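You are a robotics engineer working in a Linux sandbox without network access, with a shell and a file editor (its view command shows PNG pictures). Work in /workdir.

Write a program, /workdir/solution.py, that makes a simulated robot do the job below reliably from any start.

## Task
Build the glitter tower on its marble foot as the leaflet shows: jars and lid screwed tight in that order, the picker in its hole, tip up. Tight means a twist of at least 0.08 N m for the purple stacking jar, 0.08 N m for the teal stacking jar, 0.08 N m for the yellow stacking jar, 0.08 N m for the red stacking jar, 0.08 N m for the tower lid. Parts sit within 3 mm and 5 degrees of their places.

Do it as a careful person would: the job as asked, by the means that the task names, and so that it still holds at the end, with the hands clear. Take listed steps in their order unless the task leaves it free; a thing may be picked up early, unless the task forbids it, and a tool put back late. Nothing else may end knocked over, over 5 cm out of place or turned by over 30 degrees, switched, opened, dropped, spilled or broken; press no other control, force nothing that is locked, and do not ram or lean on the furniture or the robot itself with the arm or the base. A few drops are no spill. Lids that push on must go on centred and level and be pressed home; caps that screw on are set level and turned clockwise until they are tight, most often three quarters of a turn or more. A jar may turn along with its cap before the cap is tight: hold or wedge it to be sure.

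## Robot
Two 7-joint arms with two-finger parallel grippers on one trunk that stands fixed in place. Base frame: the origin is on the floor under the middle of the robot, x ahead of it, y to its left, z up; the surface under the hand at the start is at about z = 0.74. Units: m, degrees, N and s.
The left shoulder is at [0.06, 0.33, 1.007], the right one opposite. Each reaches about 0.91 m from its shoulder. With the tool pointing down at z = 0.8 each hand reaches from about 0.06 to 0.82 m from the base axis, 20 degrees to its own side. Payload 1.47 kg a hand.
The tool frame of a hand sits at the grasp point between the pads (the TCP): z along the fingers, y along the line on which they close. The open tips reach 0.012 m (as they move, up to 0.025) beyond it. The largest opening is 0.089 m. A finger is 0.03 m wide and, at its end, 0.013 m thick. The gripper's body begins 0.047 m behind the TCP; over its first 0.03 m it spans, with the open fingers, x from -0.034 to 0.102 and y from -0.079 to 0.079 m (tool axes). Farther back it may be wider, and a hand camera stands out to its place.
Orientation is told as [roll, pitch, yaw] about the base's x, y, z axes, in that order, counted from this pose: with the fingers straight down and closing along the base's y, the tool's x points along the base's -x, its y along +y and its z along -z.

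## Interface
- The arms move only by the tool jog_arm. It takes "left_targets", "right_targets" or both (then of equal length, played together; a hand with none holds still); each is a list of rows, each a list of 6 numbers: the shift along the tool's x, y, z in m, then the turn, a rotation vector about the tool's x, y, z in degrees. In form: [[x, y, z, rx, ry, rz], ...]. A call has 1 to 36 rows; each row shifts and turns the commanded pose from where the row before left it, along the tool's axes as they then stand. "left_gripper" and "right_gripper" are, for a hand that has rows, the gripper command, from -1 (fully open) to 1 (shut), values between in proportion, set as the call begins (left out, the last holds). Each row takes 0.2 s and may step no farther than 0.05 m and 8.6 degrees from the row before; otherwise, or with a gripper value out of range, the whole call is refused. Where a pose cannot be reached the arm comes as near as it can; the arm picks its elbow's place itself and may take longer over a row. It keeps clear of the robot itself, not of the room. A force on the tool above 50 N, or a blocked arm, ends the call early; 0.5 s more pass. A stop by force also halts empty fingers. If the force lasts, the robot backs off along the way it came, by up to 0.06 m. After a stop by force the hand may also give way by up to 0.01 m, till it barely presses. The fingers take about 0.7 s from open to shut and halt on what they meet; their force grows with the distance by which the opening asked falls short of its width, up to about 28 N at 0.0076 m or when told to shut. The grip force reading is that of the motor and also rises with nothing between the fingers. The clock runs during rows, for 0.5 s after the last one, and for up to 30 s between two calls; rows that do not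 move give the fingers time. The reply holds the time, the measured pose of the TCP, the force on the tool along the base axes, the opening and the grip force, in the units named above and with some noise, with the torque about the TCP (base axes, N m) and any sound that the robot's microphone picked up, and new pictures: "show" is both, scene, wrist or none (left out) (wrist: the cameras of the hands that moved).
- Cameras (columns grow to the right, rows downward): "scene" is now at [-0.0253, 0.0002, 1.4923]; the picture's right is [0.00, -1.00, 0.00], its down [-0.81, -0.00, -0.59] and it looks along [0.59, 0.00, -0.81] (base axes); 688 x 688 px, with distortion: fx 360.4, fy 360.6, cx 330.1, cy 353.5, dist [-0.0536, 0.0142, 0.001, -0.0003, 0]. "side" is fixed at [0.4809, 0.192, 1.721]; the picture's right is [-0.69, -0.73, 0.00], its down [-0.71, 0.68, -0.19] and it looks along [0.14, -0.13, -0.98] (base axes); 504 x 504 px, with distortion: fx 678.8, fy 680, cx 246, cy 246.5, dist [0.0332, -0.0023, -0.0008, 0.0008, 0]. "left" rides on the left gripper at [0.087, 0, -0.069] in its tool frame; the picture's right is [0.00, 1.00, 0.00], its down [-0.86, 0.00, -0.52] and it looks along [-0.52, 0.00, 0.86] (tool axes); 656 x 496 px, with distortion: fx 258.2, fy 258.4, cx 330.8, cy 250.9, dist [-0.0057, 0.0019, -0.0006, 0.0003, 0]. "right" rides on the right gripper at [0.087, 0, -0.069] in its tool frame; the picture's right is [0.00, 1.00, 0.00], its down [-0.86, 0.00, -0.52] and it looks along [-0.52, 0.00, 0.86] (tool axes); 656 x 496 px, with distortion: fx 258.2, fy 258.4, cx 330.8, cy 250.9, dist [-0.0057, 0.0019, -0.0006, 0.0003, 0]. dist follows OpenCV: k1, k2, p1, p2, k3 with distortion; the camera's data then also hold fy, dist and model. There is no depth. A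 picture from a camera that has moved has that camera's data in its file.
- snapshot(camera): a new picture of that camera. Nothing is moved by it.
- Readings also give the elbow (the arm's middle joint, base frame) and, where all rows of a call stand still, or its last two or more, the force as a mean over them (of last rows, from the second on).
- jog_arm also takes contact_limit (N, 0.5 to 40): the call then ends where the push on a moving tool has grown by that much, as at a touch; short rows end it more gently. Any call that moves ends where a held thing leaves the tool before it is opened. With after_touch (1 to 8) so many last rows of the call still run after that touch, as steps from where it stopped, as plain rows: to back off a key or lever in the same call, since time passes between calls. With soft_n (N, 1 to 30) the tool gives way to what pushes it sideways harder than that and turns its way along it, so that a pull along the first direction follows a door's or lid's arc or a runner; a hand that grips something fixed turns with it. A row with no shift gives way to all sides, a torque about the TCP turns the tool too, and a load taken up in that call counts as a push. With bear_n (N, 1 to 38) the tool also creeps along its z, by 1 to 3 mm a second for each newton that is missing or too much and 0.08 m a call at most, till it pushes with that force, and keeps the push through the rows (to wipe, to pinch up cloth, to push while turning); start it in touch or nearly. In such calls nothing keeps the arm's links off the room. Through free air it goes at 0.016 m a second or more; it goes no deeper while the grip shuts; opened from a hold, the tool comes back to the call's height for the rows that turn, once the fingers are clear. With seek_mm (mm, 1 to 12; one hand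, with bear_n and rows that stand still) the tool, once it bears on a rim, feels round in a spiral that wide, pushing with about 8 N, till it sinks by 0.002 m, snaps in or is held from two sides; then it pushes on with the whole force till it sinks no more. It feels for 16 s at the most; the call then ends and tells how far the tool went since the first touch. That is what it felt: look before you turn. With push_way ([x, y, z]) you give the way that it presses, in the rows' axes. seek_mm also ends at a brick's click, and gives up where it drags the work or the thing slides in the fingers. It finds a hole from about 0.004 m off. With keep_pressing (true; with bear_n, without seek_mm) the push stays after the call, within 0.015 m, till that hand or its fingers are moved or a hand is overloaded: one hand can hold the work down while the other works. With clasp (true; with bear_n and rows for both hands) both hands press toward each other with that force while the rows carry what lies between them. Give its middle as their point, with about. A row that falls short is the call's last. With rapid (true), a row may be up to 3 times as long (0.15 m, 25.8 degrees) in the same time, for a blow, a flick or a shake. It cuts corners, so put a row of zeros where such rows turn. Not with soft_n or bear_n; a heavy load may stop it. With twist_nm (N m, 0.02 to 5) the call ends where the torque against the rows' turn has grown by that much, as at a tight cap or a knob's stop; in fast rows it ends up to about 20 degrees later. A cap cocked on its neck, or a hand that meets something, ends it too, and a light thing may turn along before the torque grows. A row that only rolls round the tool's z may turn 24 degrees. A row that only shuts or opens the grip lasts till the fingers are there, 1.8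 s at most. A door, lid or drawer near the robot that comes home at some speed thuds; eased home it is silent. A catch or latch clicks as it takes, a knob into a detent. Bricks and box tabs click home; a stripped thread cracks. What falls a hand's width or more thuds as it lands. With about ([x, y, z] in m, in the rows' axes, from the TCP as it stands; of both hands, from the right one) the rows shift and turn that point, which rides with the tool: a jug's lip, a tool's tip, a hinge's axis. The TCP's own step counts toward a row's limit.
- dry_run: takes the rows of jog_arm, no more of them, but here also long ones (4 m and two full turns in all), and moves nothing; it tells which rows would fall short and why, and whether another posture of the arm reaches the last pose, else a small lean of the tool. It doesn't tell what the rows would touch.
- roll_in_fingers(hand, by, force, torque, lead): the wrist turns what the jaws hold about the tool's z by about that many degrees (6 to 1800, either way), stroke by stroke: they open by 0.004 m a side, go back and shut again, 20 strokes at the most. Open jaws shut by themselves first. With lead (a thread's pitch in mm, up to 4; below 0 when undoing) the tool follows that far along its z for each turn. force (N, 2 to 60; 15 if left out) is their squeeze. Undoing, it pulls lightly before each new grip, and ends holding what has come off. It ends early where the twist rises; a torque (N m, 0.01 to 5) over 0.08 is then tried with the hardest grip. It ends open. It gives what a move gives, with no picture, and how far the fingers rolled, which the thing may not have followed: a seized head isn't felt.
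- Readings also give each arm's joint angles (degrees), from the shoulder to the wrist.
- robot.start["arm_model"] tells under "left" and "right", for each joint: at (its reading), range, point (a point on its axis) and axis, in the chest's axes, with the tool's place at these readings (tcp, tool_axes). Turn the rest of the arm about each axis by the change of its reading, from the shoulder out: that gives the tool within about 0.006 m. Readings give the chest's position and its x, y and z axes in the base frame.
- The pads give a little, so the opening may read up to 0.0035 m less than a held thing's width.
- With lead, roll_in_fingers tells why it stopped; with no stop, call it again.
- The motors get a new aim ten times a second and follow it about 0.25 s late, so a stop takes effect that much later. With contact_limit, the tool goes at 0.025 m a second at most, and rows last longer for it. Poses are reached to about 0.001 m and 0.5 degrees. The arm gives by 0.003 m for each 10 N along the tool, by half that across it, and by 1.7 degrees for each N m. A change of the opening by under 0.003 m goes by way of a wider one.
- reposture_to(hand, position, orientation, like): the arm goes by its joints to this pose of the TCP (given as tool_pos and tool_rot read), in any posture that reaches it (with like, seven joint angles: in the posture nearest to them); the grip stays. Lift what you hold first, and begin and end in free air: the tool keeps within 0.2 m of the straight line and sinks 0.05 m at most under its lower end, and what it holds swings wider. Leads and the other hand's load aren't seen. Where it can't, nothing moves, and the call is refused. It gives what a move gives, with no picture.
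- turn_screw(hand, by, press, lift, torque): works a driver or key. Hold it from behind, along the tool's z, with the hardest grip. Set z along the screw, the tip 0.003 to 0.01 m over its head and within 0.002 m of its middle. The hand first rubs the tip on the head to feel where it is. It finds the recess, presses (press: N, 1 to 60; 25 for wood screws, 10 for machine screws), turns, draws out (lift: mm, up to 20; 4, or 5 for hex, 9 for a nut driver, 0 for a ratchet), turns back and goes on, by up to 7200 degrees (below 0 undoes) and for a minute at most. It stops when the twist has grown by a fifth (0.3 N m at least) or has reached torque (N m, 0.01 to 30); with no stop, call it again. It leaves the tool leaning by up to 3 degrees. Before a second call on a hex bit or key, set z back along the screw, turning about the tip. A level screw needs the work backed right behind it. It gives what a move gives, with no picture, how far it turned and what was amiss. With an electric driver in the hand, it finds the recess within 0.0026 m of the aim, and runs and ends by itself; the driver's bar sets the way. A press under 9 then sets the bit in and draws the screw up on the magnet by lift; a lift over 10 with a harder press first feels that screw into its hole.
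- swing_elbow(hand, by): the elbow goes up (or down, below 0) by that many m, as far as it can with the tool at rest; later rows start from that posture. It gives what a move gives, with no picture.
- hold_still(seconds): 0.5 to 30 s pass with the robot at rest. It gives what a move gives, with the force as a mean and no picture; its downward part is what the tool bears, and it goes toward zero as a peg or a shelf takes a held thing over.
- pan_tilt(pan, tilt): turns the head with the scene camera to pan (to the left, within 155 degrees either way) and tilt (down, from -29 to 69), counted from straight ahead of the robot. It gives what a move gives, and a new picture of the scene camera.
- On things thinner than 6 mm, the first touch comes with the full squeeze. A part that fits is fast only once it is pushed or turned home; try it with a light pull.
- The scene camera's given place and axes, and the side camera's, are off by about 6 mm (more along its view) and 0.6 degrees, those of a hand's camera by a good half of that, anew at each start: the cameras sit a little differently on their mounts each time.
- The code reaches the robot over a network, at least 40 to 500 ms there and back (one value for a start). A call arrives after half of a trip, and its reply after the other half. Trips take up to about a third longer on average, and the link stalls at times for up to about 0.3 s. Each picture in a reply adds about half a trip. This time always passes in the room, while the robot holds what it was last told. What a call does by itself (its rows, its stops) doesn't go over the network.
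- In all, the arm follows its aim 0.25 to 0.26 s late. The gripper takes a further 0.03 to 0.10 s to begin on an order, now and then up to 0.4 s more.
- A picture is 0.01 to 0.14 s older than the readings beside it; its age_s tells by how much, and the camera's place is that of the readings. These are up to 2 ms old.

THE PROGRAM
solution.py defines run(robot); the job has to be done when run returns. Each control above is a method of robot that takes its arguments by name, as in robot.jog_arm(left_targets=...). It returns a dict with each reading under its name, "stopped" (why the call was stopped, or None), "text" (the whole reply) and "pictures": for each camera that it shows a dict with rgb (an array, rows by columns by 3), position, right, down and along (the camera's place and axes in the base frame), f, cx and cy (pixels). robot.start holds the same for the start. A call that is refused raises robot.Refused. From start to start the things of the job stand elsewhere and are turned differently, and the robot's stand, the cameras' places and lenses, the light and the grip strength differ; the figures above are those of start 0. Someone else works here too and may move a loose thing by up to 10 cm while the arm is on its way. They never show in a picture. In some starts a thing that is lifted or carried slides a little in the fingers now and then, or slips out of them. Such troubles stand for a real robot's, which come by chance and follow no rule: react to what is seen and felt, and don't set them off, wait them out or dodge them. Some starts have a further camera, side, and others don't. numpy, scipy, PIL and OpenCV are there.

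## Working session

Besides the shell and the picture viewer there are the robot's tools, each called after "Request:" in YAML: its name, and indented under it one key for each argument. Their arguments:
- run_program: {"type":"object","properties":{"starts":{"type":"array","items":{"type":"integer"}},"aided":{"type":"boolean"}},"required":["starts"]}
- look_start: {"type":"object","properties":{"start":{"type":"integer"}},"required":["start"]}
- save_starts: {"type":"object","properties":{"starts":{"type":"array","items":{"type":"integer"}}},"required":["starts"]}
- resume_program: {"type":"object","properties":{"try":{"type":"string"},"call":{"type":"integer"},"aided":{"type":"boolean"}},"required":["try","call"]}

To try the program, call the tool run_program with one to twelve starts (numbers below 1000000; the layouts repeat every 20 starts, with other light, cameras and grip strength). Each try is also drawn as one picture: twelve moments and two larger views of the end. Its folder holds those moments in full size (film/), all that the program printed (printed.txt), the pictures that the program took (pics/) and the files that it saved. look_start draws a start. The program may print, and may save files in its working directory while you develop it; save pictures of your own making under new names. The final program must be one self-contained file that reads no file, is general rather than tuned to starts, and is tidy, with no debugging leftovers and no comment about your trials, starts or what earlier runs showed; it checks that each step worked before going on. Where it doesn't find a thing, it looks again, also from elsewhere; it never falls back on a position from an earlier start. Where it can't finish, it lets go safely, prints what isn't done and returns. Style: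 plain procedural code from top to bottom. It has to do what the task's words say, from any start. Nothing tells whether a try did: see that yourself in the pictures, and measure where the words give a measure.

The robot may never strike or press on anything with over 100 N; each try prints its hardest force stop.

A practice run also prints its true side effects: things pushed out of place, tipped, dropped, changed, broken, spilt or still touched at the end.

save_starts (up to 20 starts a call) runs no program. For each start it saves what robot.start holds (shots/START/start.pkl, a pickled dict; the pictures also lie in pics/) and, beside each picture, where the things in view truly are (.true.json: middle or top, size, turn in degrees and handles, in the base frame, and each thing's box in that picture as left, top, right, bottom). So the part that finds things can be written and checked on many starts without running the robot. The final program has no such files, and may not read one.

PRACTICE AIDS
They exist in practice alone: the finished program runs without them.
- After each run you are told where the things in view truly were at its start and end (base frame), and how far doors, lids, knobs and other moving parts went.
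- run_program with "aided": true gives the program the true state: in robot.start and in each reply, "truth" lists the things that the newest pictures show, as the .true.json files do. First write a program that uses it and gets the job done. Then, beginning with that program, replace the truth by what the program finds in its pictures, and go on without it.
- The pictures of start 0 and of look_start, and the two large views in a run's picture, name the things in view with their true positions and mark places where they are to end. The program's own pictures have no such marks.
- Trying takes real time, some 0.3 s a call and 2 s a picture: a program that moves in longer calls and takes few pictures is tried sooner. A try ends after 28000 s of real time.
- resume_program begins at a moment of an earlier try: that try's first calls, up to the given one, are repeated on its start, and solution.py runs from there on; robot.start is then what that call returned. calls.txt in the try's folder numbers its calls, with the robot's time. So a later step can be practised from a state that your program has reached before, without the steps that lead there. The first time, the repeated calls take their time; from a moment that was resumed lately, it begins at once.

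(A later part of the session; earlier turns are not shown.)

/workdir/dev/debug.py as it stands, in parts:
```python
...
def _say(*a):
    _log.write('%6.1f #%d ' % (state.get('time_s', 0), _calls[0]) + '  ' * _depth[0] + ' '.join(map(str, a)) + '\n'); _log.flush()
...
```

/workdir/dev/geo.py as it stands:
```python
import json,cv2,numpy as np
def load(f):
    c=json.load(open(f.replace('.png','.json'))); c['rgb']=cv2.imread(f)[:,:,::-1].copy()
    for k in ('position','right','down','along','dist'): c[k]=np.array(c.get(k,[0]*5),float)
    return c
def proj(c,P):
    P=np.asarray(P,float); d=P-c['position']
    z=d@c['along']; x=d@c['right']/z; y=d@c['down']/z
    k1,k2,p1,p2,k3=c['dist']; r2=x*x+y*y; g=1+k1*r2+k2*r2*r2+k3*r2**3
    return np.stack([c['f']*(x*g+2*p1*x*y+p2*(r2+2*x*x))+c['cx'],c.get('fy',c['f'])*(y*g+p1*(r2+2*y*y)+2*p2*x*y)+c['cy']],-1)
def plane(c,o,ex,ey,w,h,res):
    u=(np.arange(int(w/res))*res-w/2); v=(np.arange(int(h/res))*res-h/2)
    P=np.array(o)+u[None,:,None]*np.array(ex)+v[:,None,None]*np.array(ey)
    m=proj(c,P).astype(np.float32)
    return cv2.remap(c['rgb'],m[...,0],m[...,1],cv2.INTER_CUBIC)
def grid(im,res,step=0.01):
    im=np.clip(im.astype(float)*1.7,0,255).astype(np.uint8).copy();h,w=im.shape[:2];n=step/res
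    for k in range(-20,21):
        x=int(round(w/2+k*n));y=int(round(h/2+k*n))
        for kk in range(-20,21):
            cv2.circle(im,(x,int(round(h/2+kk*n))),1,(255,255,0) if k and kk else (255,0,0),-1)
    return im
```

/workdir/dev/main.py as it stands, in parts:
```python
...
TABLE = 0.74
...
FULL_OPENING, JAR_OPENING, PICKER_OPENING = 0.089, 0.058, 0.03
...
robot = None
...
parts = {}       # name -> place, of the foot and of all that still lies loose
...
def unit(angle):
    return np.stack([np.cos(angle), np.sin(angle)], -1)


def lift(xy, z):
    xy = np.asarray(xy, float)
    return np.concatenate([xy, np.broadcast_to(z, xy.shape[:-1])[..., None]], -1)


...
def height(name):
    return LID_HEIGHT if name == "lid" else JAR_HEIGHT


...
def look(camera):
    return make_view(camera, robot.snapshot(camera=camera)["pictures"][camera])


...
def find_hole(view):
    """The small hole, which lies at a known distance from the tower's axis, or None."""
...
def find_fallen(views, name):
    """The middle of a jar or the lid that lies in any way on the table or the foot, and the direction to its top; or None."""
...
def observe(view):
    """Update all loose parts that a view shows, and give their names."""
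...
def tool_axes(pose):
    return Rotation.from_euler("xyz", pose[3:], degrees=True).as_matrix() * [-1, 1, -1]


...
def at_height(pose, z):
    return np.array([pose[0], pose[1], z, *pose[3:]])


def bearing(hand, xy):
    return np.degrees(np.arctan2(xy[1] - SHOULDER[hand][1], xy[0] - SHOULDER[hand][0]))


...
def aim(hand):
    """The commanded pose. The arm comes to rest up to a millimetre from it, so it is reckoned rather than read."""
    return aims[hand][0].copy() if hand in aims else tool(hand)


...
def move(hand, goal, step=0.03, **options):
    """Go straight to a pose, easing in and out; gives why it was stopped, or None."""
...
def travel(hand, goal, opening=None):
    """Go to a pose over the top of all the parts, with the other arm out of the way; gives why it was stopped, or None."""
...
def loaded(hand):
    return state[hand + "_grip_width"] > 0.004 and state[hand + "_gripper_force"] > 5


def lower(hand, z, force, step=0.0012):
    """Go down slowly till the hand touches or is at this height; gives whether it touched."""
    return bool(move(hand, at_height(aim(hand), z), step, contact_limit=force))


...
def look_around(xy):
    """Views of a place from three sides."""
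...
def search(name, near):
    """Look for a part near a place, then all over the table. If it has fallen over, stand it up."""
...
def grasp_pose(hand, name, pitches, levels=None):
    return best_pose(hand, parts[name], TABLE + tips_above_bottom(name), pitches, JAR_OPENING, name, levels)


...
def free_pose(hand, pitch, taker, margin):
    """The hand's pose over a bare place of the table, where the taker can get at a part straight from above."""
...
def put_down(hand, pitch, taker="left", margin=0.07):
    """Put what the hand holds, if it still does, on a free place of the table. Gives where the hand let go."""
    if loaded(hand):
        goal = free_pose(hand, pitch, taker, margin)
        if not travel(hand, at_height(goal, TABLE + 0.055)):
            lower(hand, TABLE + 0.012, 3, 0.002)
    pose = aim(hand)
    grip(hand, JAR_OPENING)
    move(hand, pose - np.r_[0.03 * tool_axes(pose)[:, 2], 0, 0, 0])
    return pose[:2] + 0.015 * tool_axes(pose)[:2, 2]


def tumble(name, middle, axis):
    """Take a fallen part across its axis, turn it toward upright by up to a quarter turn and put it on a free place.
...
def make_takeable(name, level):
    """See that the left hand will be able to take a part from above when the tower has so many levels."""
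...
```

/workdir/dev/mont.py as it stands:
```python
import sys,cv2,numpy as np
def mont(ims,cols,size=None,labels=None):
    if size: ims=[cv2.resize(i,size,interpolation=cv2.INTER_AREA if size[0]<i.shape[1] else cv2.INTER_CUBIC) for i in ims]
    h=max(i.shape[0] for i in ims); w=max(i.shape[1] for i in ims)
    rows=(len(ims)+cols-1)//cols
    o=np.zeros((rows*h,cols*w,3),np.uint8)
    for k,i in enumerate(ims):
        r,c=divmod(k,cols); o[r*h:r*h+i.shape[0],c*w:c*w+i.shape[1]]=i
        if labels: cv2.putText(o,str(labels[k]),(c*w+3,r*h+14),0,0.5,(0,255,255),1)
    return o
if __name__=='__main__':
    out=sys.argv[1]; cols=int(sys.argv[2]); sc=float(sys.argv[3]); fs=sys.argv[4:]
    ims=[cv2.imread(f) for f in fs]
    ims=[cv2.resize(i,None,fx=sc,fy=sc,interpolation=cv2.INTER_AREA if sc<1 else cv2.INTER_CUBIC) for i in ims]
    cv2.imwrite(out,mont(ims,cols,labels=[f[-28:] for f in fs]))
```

```bash
cd /workdir; sed -n 800,1300p dev/main.py; cat dev/debug.py dev/build.sh dev/tr.sh
```

```text
def tumble(name, middle, axis):
    """Take a fallen part across its axis, turn it toward upright by up to a quarter turn and put it on a free place.

    Gives where to look for it next.
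    """
    opening, best = 0.066, (-np.inf, None, None, None)
    shape, pitches = gripper_points(opening), np.arange(PITCH_RANGE[0], PITCH_RANGE[1] + 1, 10)
    for hand, pitch, turn in product(SIDE, pitches[:-2], range(-160, 161, 10)):
        pose = np.array([0, 0, 0, 0, pitch, bearing(hand, middle) + SIDE[hand] * (turn + 175)], float)
        askew = abs(axis @ tool_axes(pose)[:, 1])
        pose[:3] = middle - 0.008 * tool_axes(pose)[:, 2]
        pose[2] = max(pose[2], TABLE + 0.002 + finger_drop(abs(pitch)))
        if 0.3 < askew < 0.97 or stretch(hand, at_height(pose, pose[2] + 0.045)) > 0.638 or pitch > 25 and abs(turn) > 40:
            continue
        # The tilts at which it could be let go: best is upright, next best on its side, else it is only moved.
        lean = np.degrees(np.arctan2(-axis[:2] @ unit(np.radians(pose[5])), axis[2]))
        tilts = np.abs(wrap(lean + pitch - pitches))
        costs = np.minimum(np.where(tilts < 35, 0.2 * tilts, 99), np.where(np.abs(tilts - 90) < 15, 40 + np.abs(tilts - 90), 99))
        costs = (costs if askew < 0.3 else 99) + 0.01 * np.abs(pitches)
        room = clearance(pose, shape)
        merit = 500 * min(room, 0.012) - costs.min() - 20 * min(askew, 1 - askew) - 0.02 * abs(pitch) - 3 * (hand == "right")
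        if room > 0.002 and merit > best[0]:
            best = (merit, hand, pose, pitches[costs.argmin()])
    _, hand, pose, pitch = best
    if hand is None:
        raise Stuck(f"the fallen {name} part can't be reached")
    if travel(hand, at_height(pose, pose[2] + 0.045), opening) or move(hand, pose, 0.004, contact_limit=5):
        return middle
    grip(hand, 0)
    return put_down(hand, pitch)


def bring_near(name):
    """Move a part that the left hand can't take from above to a free place where it can."""
    for hand in ("left", "right"):
        pose, room = grasp_pose(hand, name, range(0, 46, 5))
        if room > 0.003:
            if take(hand, name, pose) is not None:
                put_aside(hand, name, pose[4])
            return
    raise Stuck(f"the {name} part can't be reached")


def put_aside(hand, name, pitch):
    """Stand the held part on a free place; if it has left the hand on the way, look for it."""
    spot = put_down(hand, pitch)
    if tool(hand)[2] < TABLE + 0.08:
        parts[name] = np.r_[spot, 0]
    else:
        search(name, spot)


def foot_excess():
    """By how much the foot is too far off for the left arm to work on it from above."""
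    return max(gap(on_foot(SOCKET_X), SHOULDER["left"]) - 0.68, gap(on_foot(HOLE_X), SHOULDER["left"]) - 0.70)


def bring_foot_near():
    """Hook the shut fingers into the socket and draw the foot closer, if the arm can't work on it from above."""
    for _ in range(6):
        socket, excess = on_foot(SOCKET_X), foot_excess()
        if excess <= 0:
            return
        pose, room = best_pose("left", socket, FOOT_TOP - 0.006, range(20, 41, 5), 0, "tower")
        if pose is None:
            break
        pose[5] = bearing("left", socket) + 180
        travel("left", at_height(pose, pose[2] + 0.025), 0)
        if "foot" not in observe(look("left")):
            search("foot", socket)
        if gap(on_foot(SOCKET_X), socket) > 0.003:
            continue
        move("left", at_height(pose, pose[2] + 0.01))
        if lower("left", pose[2], 5):
            continue
        pull = unit(np.radians(pose[5])) * (excess + 0.032)
        move("left", np.r_[pose[:2] + pull, pose[2:]], 0.004, contact_limit=25)
        move("left", np.r_[tool("left")[:2] - 0.004 * unit(np.radians(pose[5])), pose[2:]])
        rise("left")
        if "foot" not in observe(look("left")):
            search("foot", socket)
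    raise Stuck("the foot is out of reach")


# ---------------------------------------------------------------- building
def turning_range(axis, z):
    """The yaws at which a clockwise stroke over the tower begins and ends."""
    shape = gripper_points(JAR_OPENING)
    yaws = bearing("left", axis) + 175 + np.arange(135, -136, -15)
    rooms = np.array([clearance(np.array([*axis[:2], z, 0, 0, yaw]), shape, "tower") for yaw in yaws])
    free = np.r_[False, rooms >= min(0.004, np.median(rooms)), False]
    first, last = max(np.flatnonzero(free[1:] != free[:-1]).reshape(-1, 2), key=np.ptp)
    return yaws[first], yaws[last - 1]


def find_axis(view):
    """Correct the foot's place by the socket or the top of the tower; gives whether that was seen."""
    if not built:
        place = find(view, "foot")
        if place is not None:
            parts["foot"] = place
        return place is not None
    base = seat(len(built) - 1)
    fit = fit_round(view, built[-1], on_foot(SOCKET_X), base, 0.55)
    place = fit[0] if fit else find_round(view, built[-1], base)
    if place is not None:
        parts["foot"][:2] += place[:2] - on_foot(SOCKET_X)
    return place is not None


def offset_in_hand(view, name, held):
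    """Where the held part's bottom is now, as it may have slid down in the fingers; None if it doesn't hang straight."""
    pose = tool("left")
    axes = tool_axes(pose)
    for slide in np.arange(0, 0.013, 0.003):
        bottom = pose[:3] + axes @ (held + [0, 0, slide])
        fit = fit_round(view, name, bottom, bottom[2], 0.55)
        if not fit:
            continue
        seen = (lift(fit[0][:2], bottom[2]) - pose[:3]) @ axes
        if slide == 0 and abs(seen[0] - held[0]) < 0.002:
            return seen
        ray = seen - [0, 0, height(name)] - (camera_frame(view)[0] - pose[:3]) @ axes
        return seen + ray * (held[0] - seen[0]) / ray[0]
    return None


def feel_in(pose, step, deepest, force, entered):
    """Lower the load from a pose till it touches, then from a little to each side, till it has entered."""
    for probe in PROBES:
        above = pose + np.r_[tool_axes(pose)[:, :2] @ probe * step, 0, 0, 0]
        if miss("left", above) > 0.001:
            move("left", above, 0.012)
        touched = lower("left", deepest, force)
        if touched and loaded("left") and entered():
            return True
        move("left", at_height(aim("left"), pose[2]), 0.012)
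        if not touched or not loaded("left"):
            break
    return False


def twist(degrees, **options):
    """Turn the held part; gives whether the torque ended that."""
    count = int(abs(degrees) / 15) + 1
    aims.pop("left", None)
    return "torque" in (jog("left", STILL * 2 + [[0, 0, 0, 0, 0, float(degrees) / count]] * count, **options) or "")


def thread_takes(stroke):
    """Turn the held part on the neck. If the thread doesn't draw it down, turn it back so that it is free."""
    start = tool("left")[2]
    twist(stroke, bear_n=8, twist_nm=0.3)
    if start - tool("left")[2] > 0.45 * THREAD_DEPTH * stroke / THREAD_TURN and loaded("left"):
        return True
    twist(-stroke - 20, bear_n=8, twist_nm=0.3)
    jog("left", STILL * 4, bear_n=1)
    return False


def set_on(name, held):
    """Carry the held part over, and lower it into the socket or start it on the top jar's thread. Gives whether that worked."""
    level = len(built)
    for _ in range(5):
        axis = on_foot(SOCKET_X)
        if not built and foot_excess() > 0:
            return False
        first, last = turning_range(axis, seat(level) + held[2]) if built else [bearing("left", axis) + 180] * 2
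        if travel("left", [*axis, tower_top(level) + held[2] + 0.05, 0, 0, first]) or not holding("left", 2 * RADIUS):
            return False
        view = look("left")
        offset = offset_in_hand(view, name, held)
        if offset is None or not find_axis(view):
            return False
        if gap(on_foot(SOCKET_X), axis) > 0.008:
            continue
        rim = tower_top(level) + offset[2]
        pose = np.array([*on_foot(SOCKET_X), rim + 0.005, 0, 0, first])
        pose[:2] -= (tool_axes(pose) @ offset)[:2]
        move("left", pose, 0.012)
        if built:
            return feel_in(pose, 0.0013, rim - 0.009, 3, lambda: thread_takes(first - last))
        place = fit_foot(look("left"), parts["foot"])
        if place is not None and gap(place, parts["foot"]) < 0.003:
            return feel_in(pose, 0.0017, rim - 0.015, 6, lambda: tool("left")[2] < rim - 0.0055)
    return False


def press(force):
    """Push down on the held part, in steps that don't overshoot, and keep the hand from drifting sideways as it does."""
    start = tool("left")
    for _ in range(6):
        missing = force - state["left_contact_force"][2]
        if missing < 2 or tool("left")[2] < start[2] - 0.002:
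            return
        shift = np.r_[0.7 * (start - tool("left"))[:2], -missing / 2800] @ tool_axes(start)
        jog("left", [[*map(float, shift / 3), 0, 0, 0]] * 3 + STILL * 2)


def screw_down(name):
    """Run the started part down its thread, then tighten it. The push on it keeps the tower from turning along."""
    axis, z = on_foot(SOCKET_X), seat(len(built)) + finger_drop(0) + tips_above_bottom(name)
    first, last = turning_range(axis, z)
    done = first - last
    for _ in range(9):
        release("left", JAR_OPENING)
        roll("left", -yaw_change("left", [*axis, 0, 0, 0, first]))
        move("left", [*axis, z + 0.001 + THREAD_DEPTH * max(0, 1 - done / THREAD_TURN), 0, 0, first])
        grip("left", 0)
        if not holding("left", 2 * RADIUS):
            break
        if done < THREAD_TURN:
            twist(first - last, bear_n=8, twist_nm=0.3)
        else:
            press(22)
            # Fingers that have slid down onto the jar below would feel its drag instead of the thread.
            if twist(first - last, twist_nm=TIGHT) and tool("left")[2] > z - tips_above_bottom(name) + 0.0005:
                return
        done += first - last
    release("left", JAR_OPENING)
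    raise Stuck(f"the {name} part did not get tight")


def check_top():
    """Make sure that the last part stands where it belongs."""
    for turn in (None, 120, 240, 60):
        axis = on_foot(SOCKET_X)
        yaw = aim("left")[5] if turn is None else bearing("left", axis) + turn
        travel("left", [*axis, tower_top(len(built)) + 0.07, 0, 0, yaw])
        if find_axis(look("left")):
            return
    raise Stuck(f"the {built[-1]} part is not on the tower")


def make_takeable(name, level):
    """See that the left hand will be able to take a part from above when the tower has so many levels."""
    for _ in range(8):
        pose, room = grasp_pose("left", name, [0], level)
        if room > 0.003:
            return pose
        bring_near(name)
    raise Stuck(f"the {name} part could not be brought within reach")


def add_level(name):
    for _ in range(12):
        if not built:
            bring_foot_near()
        held = take("left", name, make_takeable(name, len(built)))
        if held is None:
            continue
        if set_on(name, held):
            if built:
                screw_down(name)
            release("left", JAR_OPENING)
            built.append(name)
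            check_top()
            return
        refused = loaded("left")
        put_aside("left", name, 0)
        if refused and not built:
            search("foot", parts["foot"])
    raise Stuck(f"the {name} part could not be set on")


# ---------------------------------------------------------------- the picker
def take_picker():
    """Pick the picker up across its shaft. Gives how far ahead of the right TCP it lies, with the camera toward its butt; or None.

    If the right hand can't take it so, the left hand lays it down where it can.
    """
    place = parts["picker"]
    for hand, flip in (("right", 0), ("left", 0), ("left", 180)):
        pose = np.array([*(place[:2] + 0.04 * unit(place[2])), max(place[3] + 0.017, TABLE + 0.0255), 0, 0, np.degrees(place[2]) + flip])
        pose[5] += SIDE[hand] * (np.clip(wrist_roll(hand, pose), -165, 165) - wrist_roll(hand, pose))
        if stretch(hand, at_height(pose, pose[2] + 0.04)) < 0.641 and clearance(pose, gripper_points(PICKER_OPENING), "picker") > 0.002:
            break
    else:
        raise Stuck("the picker can't be reached")
    if travel(hand, at_height(pose, pose[2] + 0.04), PICKER_OPENING):
        return None
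    if "picker" not in observe(look(hand)):
        search("picker", pose)
        return None
    if np.abs((parts["picker"] - place)[[0, 1, 3]]).max() > 0.0015 or move(hand, pose, 0.004, contact_limit=5):
        return None
    grip(hand, 0)
    if not holding(hand, 2 * PICKER_RADIUS):
        grip(hand, PICKER_OPENING)
        return None
    del parts["picker"]
    if hand == "right":
        return tool(hand)[2] - place[3]
    search("picker", put_down(hand, 0, "right", 0.09))
    return None


def hand_over(reach):
    """Pass the picker, which lies so far ahead of the right TCP, to the left hand, butt forward along the fingers.

    Gives whether the left hand holds it.
    """
    offer = np.array([0.5, -0.02, 1.0, 0, -45, 90])
    if rise("right") or move("right", np.r_[offer[:3], aim("right")[3:]]):
        return False
    reposture("right", offer, [34, 5, -12, 125, 55, 51, 76])
    if not holding("right", 2 * PICKER_RADIUS):
        return False
    pose = tool("right")
    tipward, ahead = -tool_axes(pose)[:, 0], tool_axes(pose)[:, 2]
    meet = np.array([*(pose[:3] + reach * ahead + 0.046 * tipward), 45, 0, 180])
    grip("left", 0.04)
    reposture("left", meet + np.r_[0.07 * tipward, 0, 0, 0], [40, 5, -10, 120, 55, 48, -5])
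    move("left", meet, 0.004, contact_limit=5)
    grip("left", 0)
    grip("right", 0.04)
    move("right", aim("right") - np.r_[0.06 * ahead, 0, 0, 0])
    park("right")
    return holding("left", 2 * PICKER_RADIUS)


def insert_picker():
    """Lower the picker into its hole, with the hand's thin side toward the tower. Gives whether it went in."""
    pose = np.array([*on_foot(HOLE_X), FOOT_TOP + 0.11, 0, 0, np.degrees(parts["foot"][2]) + 180])
    pose[5] += np.clip(wrist_roll("left", pose), -150, 150) - wrist_roll("left", pose)
    if move("left", [*aim("left")[:2], 1.03, 0, 0, 180]) or travel("left", at_height(pose, 1.03)) or move("left", pose):
        return False
    for shift in (0, 0.008, -0.008):
        hole = find_hole(look("left"))
        if hole is not None:
            break
        move("left", pose + np.r_[(0.008 - 2 * shift) * tool_axes(pose)[:, 1], 0, 0, 0])
    else:
        return False
    # A touch on the foot beside the hole tells how far the picker sticks out of the fingers.
    pose[:2] = hole
    move("left", pose + np.r_[0.012 * tool_axes(pose)[:, 1], 0, 0, 0])
    if not lower("left", FOOT_TOP + 0.06, 3, 0.002) or not loaded("left"):
        return False
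    rim = tool("left")[2]
    move("left", at_height(aim("left"), rim + 0.003))
    return feel_in(at_height(pose, rim + 0.003), 0.0015, rim - 0.024, 4, lambda: tool("left")[2] < rim - 0.008)


def picker_stands():
    """Whether the picker's shaft is seen rising from the hole."""
    pose = at_height(aim("left"), 0.93)
    move("left", pose)
    view = look("left")
    shaft = lift(np.tile(pose[:2] + np.outer([-0.002, 0, 0.002], tool_axes(pose)[:2, 1]), (8, 1, 1)), FOOT_TOP + np.linspace(0.01, 0.05, 8)[:, None])
    return sample(view, colour_mask(view, "picker"), shaft).max(1).mean() > 0.6


def stand_picker():
    for _ in range(14):
        reach = take_picker()
        if reach is None:
            continue
        if hand_over(reach) and any(loaded("left") and insert_picker() for _ in range(2)):
            release("left", PICKER_OPENING)
            if picker_stands():
                return
        hand = "left" if loaded("left") or parked("right") else "right"
        search("picker", put_down(hand, PITCH_RANGE[1], "right", 0.09) if loaded(hand) else tool(hand))
    raise Stuck("the picker is not in its hole")


# ---------------------------------------------------------------- the job
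def build():
    if not built:
        bring_foot_near()
    for level, name in list(enumerate(STACK))[len(built):]:
        make_takeable(name, level)
    for name in STACK[len(built):]:
        add_level(name)
    stand_picker()
    park("left")


def run(given_robot):
    global robot
    robot = given_robot
    for store in (state, parts, built, aims, mounts, table_rgb, maps):
        store.clear()
    state.update(robot.start)
    try:
        survey()
        build()
    except Stuck as reason:
        print("Not done:", reason)


# ================= debug hooks (development only)
import pickle, functools, time as _time
_last = {}
_STORES = ('parts', 'built', 'aims', 'mounts', 'table_rgb', 'maps')
def _fmt(v):
    if isinstance(v, np.ndarray): return '[' + ' '.join('%.4f' % x if abs(x) < 2 else '%.0f' % x for x in v.ravel()[:8]) + ']'
    if isinstance(v, (tuple, list)): return '(' + ','.join(_fmt(x) for x in v[:6]) + ')'
    if isinstance(v, dict): return '{..}'
    if isinstance(v, float): return '%.4f' % v
    return str(v)[:70]
_log = open('trace.txt', 'w')
_depth = [0]
def _say(*a):
    _log.write('%6.1f #%d ' % (state.get('time_s', 0), _calls[0]) + '  ' * _depth[0] + ' '.join(map(str, a)) + '\n'); _log.flush()
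def _trace(f):
    @functools.wraps(f)
    def g(*a, **k):
        if f.__name__ in ('add_level', 'stand_picker', 'bring_foot_near'):
            pickle.dump({n: globals()[n] for n in _STORES}, open('state_%d.pkl' % _calls[0], 'wb'))
        _say('>', f.__name__, *map(_fmt, a), *('%s=%s' % (n, _fmt(v)) for n, v in k.items())); _depth[0] += 1
        try: r = f(*a, **k)
        finally: _depth[0] -= 1
        _say('<', f.__name__, _fmt(r)); return r
    return g
def _result(f):
    @functools.wraps(f)
    def g(*a, **k):
        r = f(*a, **k)
        if not _quiet[0]: _say('=', f.__name__, *map(_fmt, a), '->', _fmt(r))
        return r
    return g
_quiet = [0]
def _mute(f):
    @functools.wraps(f)
    def g(*a, **k):
        _quiet[0] += 1
        try: r = f(*a, **k)
        finally: _quiet[0] -= 1
        if f.__name__ == 'observe': _say('= observe', ' '.join('%s%s' % (n, _fmt(parts[n]) if n in parts else '') for n in sorted(r)))
        if f.__name__ == 'calibrate': _say('= mounts', {c: (m[:3] * 1000).round(1).tolist() + np.degrees(m[3:]).round(2).tolist() for c, m in mounts.items()})
        return r
    return g
_calls = [0]
class _Spy:
    def __init__(s, r): s._r = r; s.start = r.start; s.Refused = r.Refused
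    def __getattr__(s, n):
        def f(**k):
            try: r = getattr(s._r, n)(**k)
            except s.Refused as e:
                _say('REFUSED', n, e); raise
            _calls[0] += 1
            h = k.get('hand') or ('left' if 'left_targets' in k else 'right' if 'right_targets' in k else None)
            o = {a: (round(b, 2) if isinstance(b, float) else b) for a, b in k.items() if 'targets' not in a and a not in ('hand', 'position', 'orientation', 'like')}
            t = ''
            if h:
                t = '%s n%d %s r%s F%s T%s w%s g%s q%s' % (h[0], len(k.get(h + '_targets', [])), r[h + '_tool_pos'], r[h + '_tool_rot'], r[h + '_contact_force'], r[h + '_torque'], r[h + '_grip_width'], r[h + '_gripper_force'], [round(x) for x in r[h + '_joint angles']])
                t = t.replace(', ', ',')
            x = [l[:200] for l in r['text'].split('\n') if l and not l.startswith(('time_s', 'left_', 'right_', 'chest', 'head pan', 'left joints', 'right joints', 'truth', 'taken', 'stopped: None'))] if h else []
            _say(n[:4], t, o or '', *(['!!'] + x if x else []))
            if 'truth' in r and n == 'snapshot':
                T = r['truth']; T = T['things'] if isinstance(T, dict) else T
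                for x in T:
                    v = (x['centre'], x.get('tilt'), x.get('yaw'))
                    if _last.get(x['name']) != v and 'leaflet' not in x['name'] and 'switch' not in x['name']:
                        _last[x['name']] = v; _say('   TRUE', x['name'], *v)
            return r
        return f
for _n in ('survey search take bring_near bring_foot_near set_on screw_down add_level stand_picker park take_picker hand_over insert_picker put_down feel_in let_go check_tower unscrew set_upright').split():
    if _n in globals(): globals()[_n] = _trace(globals()[_n])
for _n in 'fit_round fit_foot find_axis grasp_pose free_spot picker_at offset_in_hand find_hole'.split():
    if _n in globals(): globals()[_n] = _result(globals()[_n])
for _n in 'observe calibrate'.split(): globals()[_n] = _mute(globals()[_n])
_run = run
def run(r):
    t = _time.time(); c = _time.process_time()
    try: _run(_Spy(r))
    finally:
        print('cpu', round(_time.time() - t), round(_time.process_time() - c), 'built', len(built))
        if 'room' in maps: cv2.imwrite('room.png', cv2.resize(np.dstack([np.clip(128 + maps['room'] * 1500, 0, 255), maps['table'] * 200, (maps['room'] < 0) * 255]).astype(np.uint8)[::-1, ::-1], None, fx=2, fy=2))
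#!/bin/sh
cd /workdir && cat dev/main.py dev/debug.py $1 > solution.py && python3 -m py_compile solution.py
#!/bin/sh
# tr.sh run pattern lines [width]
grep -v "park" /workdir/runs/$1*/trace.txt | awk -v p="$2" '$0~p{f=1} f' | head -${3:-60} | sed 's/  */ /g; s/0\.0000/0/g; s/_gripper//; s/contact_limit/cl/; s/: the force on the tool changed.*//; s/ q\[[^]]*\]//; s/jog_ //; s/ T\[[^]]*\]//' | cut -c1-${4:-330}
```

```bash
cd /workdir; python3 - <<'E'
import re
s=open('dev/main.py').read()
s=s.replace('''    for shift in (0, 0.008, -0.008):
        hole = find_hole(look("left"))
        if hole is not None:
            break
        move("left", pose + np.r_[(0.008 - 2 * shift) * tool_axes(pose)[:, 1], 0, 0, 0])
''','''    for shift in (0.008, -0.008, 0):
        hole = find_hole(look("left"))
        if hole is not None:
            break
        move("left", pose + np.r_[shift * tool_axes(pose)[:, 1], 0, 0, 0])
''')
s=s.replace('''    if loaded(hand):
        goal = free_pose(hand, pitch, taker, margin)
        if not travel(hand, at_height(goal, TABLE + 0.055)):
            lower(hand, TABLE + 0.012, 3, 0.002)
    pose = aim(hand)
''','''    for _ in range(3):
        if loaded(hand) and not travel(hand, at_height(free_pose(hand, pitch, taker, margin), TABLE + 0.055)):
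            lower(hand, TABLE + 0.012, 3, 0.002)
            break
    pose = aim(hand)
''')
open('dev/main.py','w').write(s)
d=open('dev/debug.py').read()
d=d.replace("let_go check_tower unscrew set_upright","let_go check_top tumble put_aside thread_takes press retake")
d=d.replace("grasp_pose free_spot picker_at offset_in_hand find_hole","grasp_pose free_pose offset_in_hand find_hole find_fallen picker_stands")
d=d.replace("for _n in 'observe calibrate'","for _n in 'observe calibrate'")
open('dev/debug.py','w').write(d)
E
cat dev/t18.py; cat dev/runs.py; python3 - <<'E'
import pickle
for i in range(20):
    s=pickle.load(open('/workdir/shots/%d/start.pkl'%i,'rb'))
    print(i,s['left_tool_pos'],s['right_tool_pos'])
E
```

```text
from runs import *
import time
for p,name,calls in [('020_start1','yellow',(149,152,155)),('020_start1','yellow',(158,152,155)),('020_start3','purple',(144,147,150)),('020_start3','purple',(153,147,157)),('020_start3','teal',(144,147,150)),('020_start3','black',(144,147,150)),('020_start3','lid',(144,147,150))]:
    restore(p); V=[view(p,c) for c in calls if c in pics(p)]; t=time.time()
    _f=m.fit_fallen; log=[]
    def f(*a): r=_f(*a); log.append(round(r[0],2)); return r
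    m.fit_fallen=f; r=m.find_fallen(V,name); m.fit_fallen=_f
    print(p,name,len(V),log,r and (r[0].round(4),'tilt %.0f az %.0f'%(np.degrees(np.arccos(r[1][2])),np.degrees(np.arctan2(r[1][1],r[1][0])))),'%.1fs'%(time.time()-t))
import glob,re,pickle,sys,json,cv2,numpy as np
sys.path.insert(0,'/workdir/dev')
from geo import load
import main as m
from mont import mont
def rdir(p): return sorted(glob.glob('/workdir/runs/'+p+'*'),key=len)[0]+'/'
def pics(p):
    R=rdir(p); fs=[f for f in sorted(glob.glob(R+'pics/*.png'),key=lambda f:int(f.split('/')[-1].split('_')[0])) if '/000_' not in f]
    calls=[int(re.search(r'#(\d+)',l).group(1)) for l in open(R+'trace.txt') if re.search(r'#\d+ +(snap|pan_) ',l)]
    return dict(zip(calls,fs))
def restore(p,call=10**9):
    R=rdir(p); fs=sorted(glob.glob(R+'state_*.pkl'),key=lambda f:int(f.split('_')[-1][:-4]))
    f=([f for f in fs if int(f.split('_')[-1][:-4])<=call] or fs[:1])[-1]
    for n,v in pickle.load(open(f,'rb')).items():
        s=getattr(m,n); s.clear(); (s.extend if isinstance(v,list) else s.update)(v)
def view(p,call):
    f=pics(p)[call]; v=m.make_view(f.split('_')[-1][:-4],load(f)); v['file']=f; return v
def px(v,P):
    H,W=v['white'].shape; U,V=np.meshgrid(np.arange(W,dtype=np.float32),np.arange(H,dtype=np.float32))
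    P=np.atleast_2d(P); return np.stack([m.sample(v,U,P[None])[0],m.sample(v,V,P[None])[0]],-1)
def crop(v,P,r=70,k=4,marks=(),gain=1.3):
    rgb=cv2.copyMakeBorder(cv2.imread(v['file']),r,r,r,r,0).astype(np.float32); c=px(v,P)[0].astype(int)
    im=cv2.resize(np.clip(rgb[c[1]:c[1]+2*r,c[0]:c[0]+2*r]*gain,0,255).astype(np.uint8),None,fx=k,fy=k,interpolation=cv2.INTER_CUBIC)
    for pts,col in marks:
        for q in px(v,pts): cv2.circle(im,tuple(((q-c+r+.5)*k).astype(int).tolist()),1,col,-1)
    return im
0 [0.3721, 0.1226, 1.088] [0.4265, -0.1793, 1.0241]
1 [0.4294, 0.3174, 1.005] [0.4484, -0.1145, 0.9858]
2 [0.3832, 0.0806, 1.0851] [0.401, -0.231, 1.0445]
3 [0.3717, 0.1229, 1.0819] [0.3681, -0.1335, 1.0792]
4 [0.4559, 0.2069, 0.9843] [0.4403, -0.1426, 1.0447]
5 [0.4464, 0.3215, 1.0124] [0.448, -0.1163, 0.984]
6 [0.4533, 0.1934, 0.9867] [0.445, -0.1268, 1.0403]
7 [0.4204, 0.1936, 1.019] [0.4448, -0.1282, 1.0191]
8 [0.4597, 0.2719, 1.008] [0.4437, -0.1316, 1.0451]
9 [0.3942, 0.2426, 1.0429] [0.4345, -0.1594, 0.9915]
10 [0.4849, 0.396, 0.9839] [0.3906, -0.0311, 1.0897]
11 [0.3894, 0.25, 1.0696] [0.4429, -0.1336, 1.0559]
12 [0.4654, 0.2616, 1.0063] [0.432, -0.1656, 1.0503]
13 [0.4056, 0.2228, 1.0676] [0.3841, -0.0749, 1.0627]
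14 [0.41, 0.215, 1.0367] [0.3855, -0.0692, 1.0723]
15 [0.4066, 0.221, 1.0533] [0.4973, -0.0969, 1.004]
16 [0.4481, 0.1155, 0.9944] [0.3883, -0.2519, 1.059]
17 [0.4418, 0.1377, 1.034] [0.4394, -0.2303, 1.0713]
18 [0.4133, 0.2084, 1.0635] [0.4434, -0.132, 1.0066]
19 [0.4645, 0.263, 1.0114] [0.4352, -0.1573, 1.0346]
```

```bash
cd /workdir; cat > dev/x2.py <<'E'

# ---- experiment: knock parts over on purpose before the job
_FLIPS = {(0.4204, 0.1936): [('lid', 2)], (0.4597, 0.2719): [('black', 1), ('black', 2)], (0.3942, 0.2426): [('teal', 2), ('purple', 1)], (0.4849, 0.396): [('lid', 1), ('red', 1)]}
_build = build
def build():
    p = robot.start['left_tool_pos']
    for name, n in _FLIPS.get((p[0], p[1]), []):
        make_takeable(name, 0)
        pose = grasp_pose('left', name, [0])[0]
        travel('left', at_height(pose, pose[2] + 0.045), JAR_OPENING); observe(look('left'))
        place = parts.pop(name)
        _say('FLIP', name, n)
        spot = tumble(name, lift(place[:2], TABLE + height(name) / 2), lift(unit(np.radians(bearing('left', place))), 0))
        if n == 2:
            f = find_fallen(look_around(spot), name)
            if f and abs(f[1][2]) < 0.5:
                axis = f[1]
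                if name == 'lid': axis = axis * np.sign(axis[:2] @ -unit(np.radians(bearing('left', spot)))) 
                spot = tumble(name, f[0], -axis)
        _say('FLIPPED', name, n)
        search(name, spot)
    _build()
E
sh dev/build.sh dev/x2.py && echo ok
```

```text
ok
```

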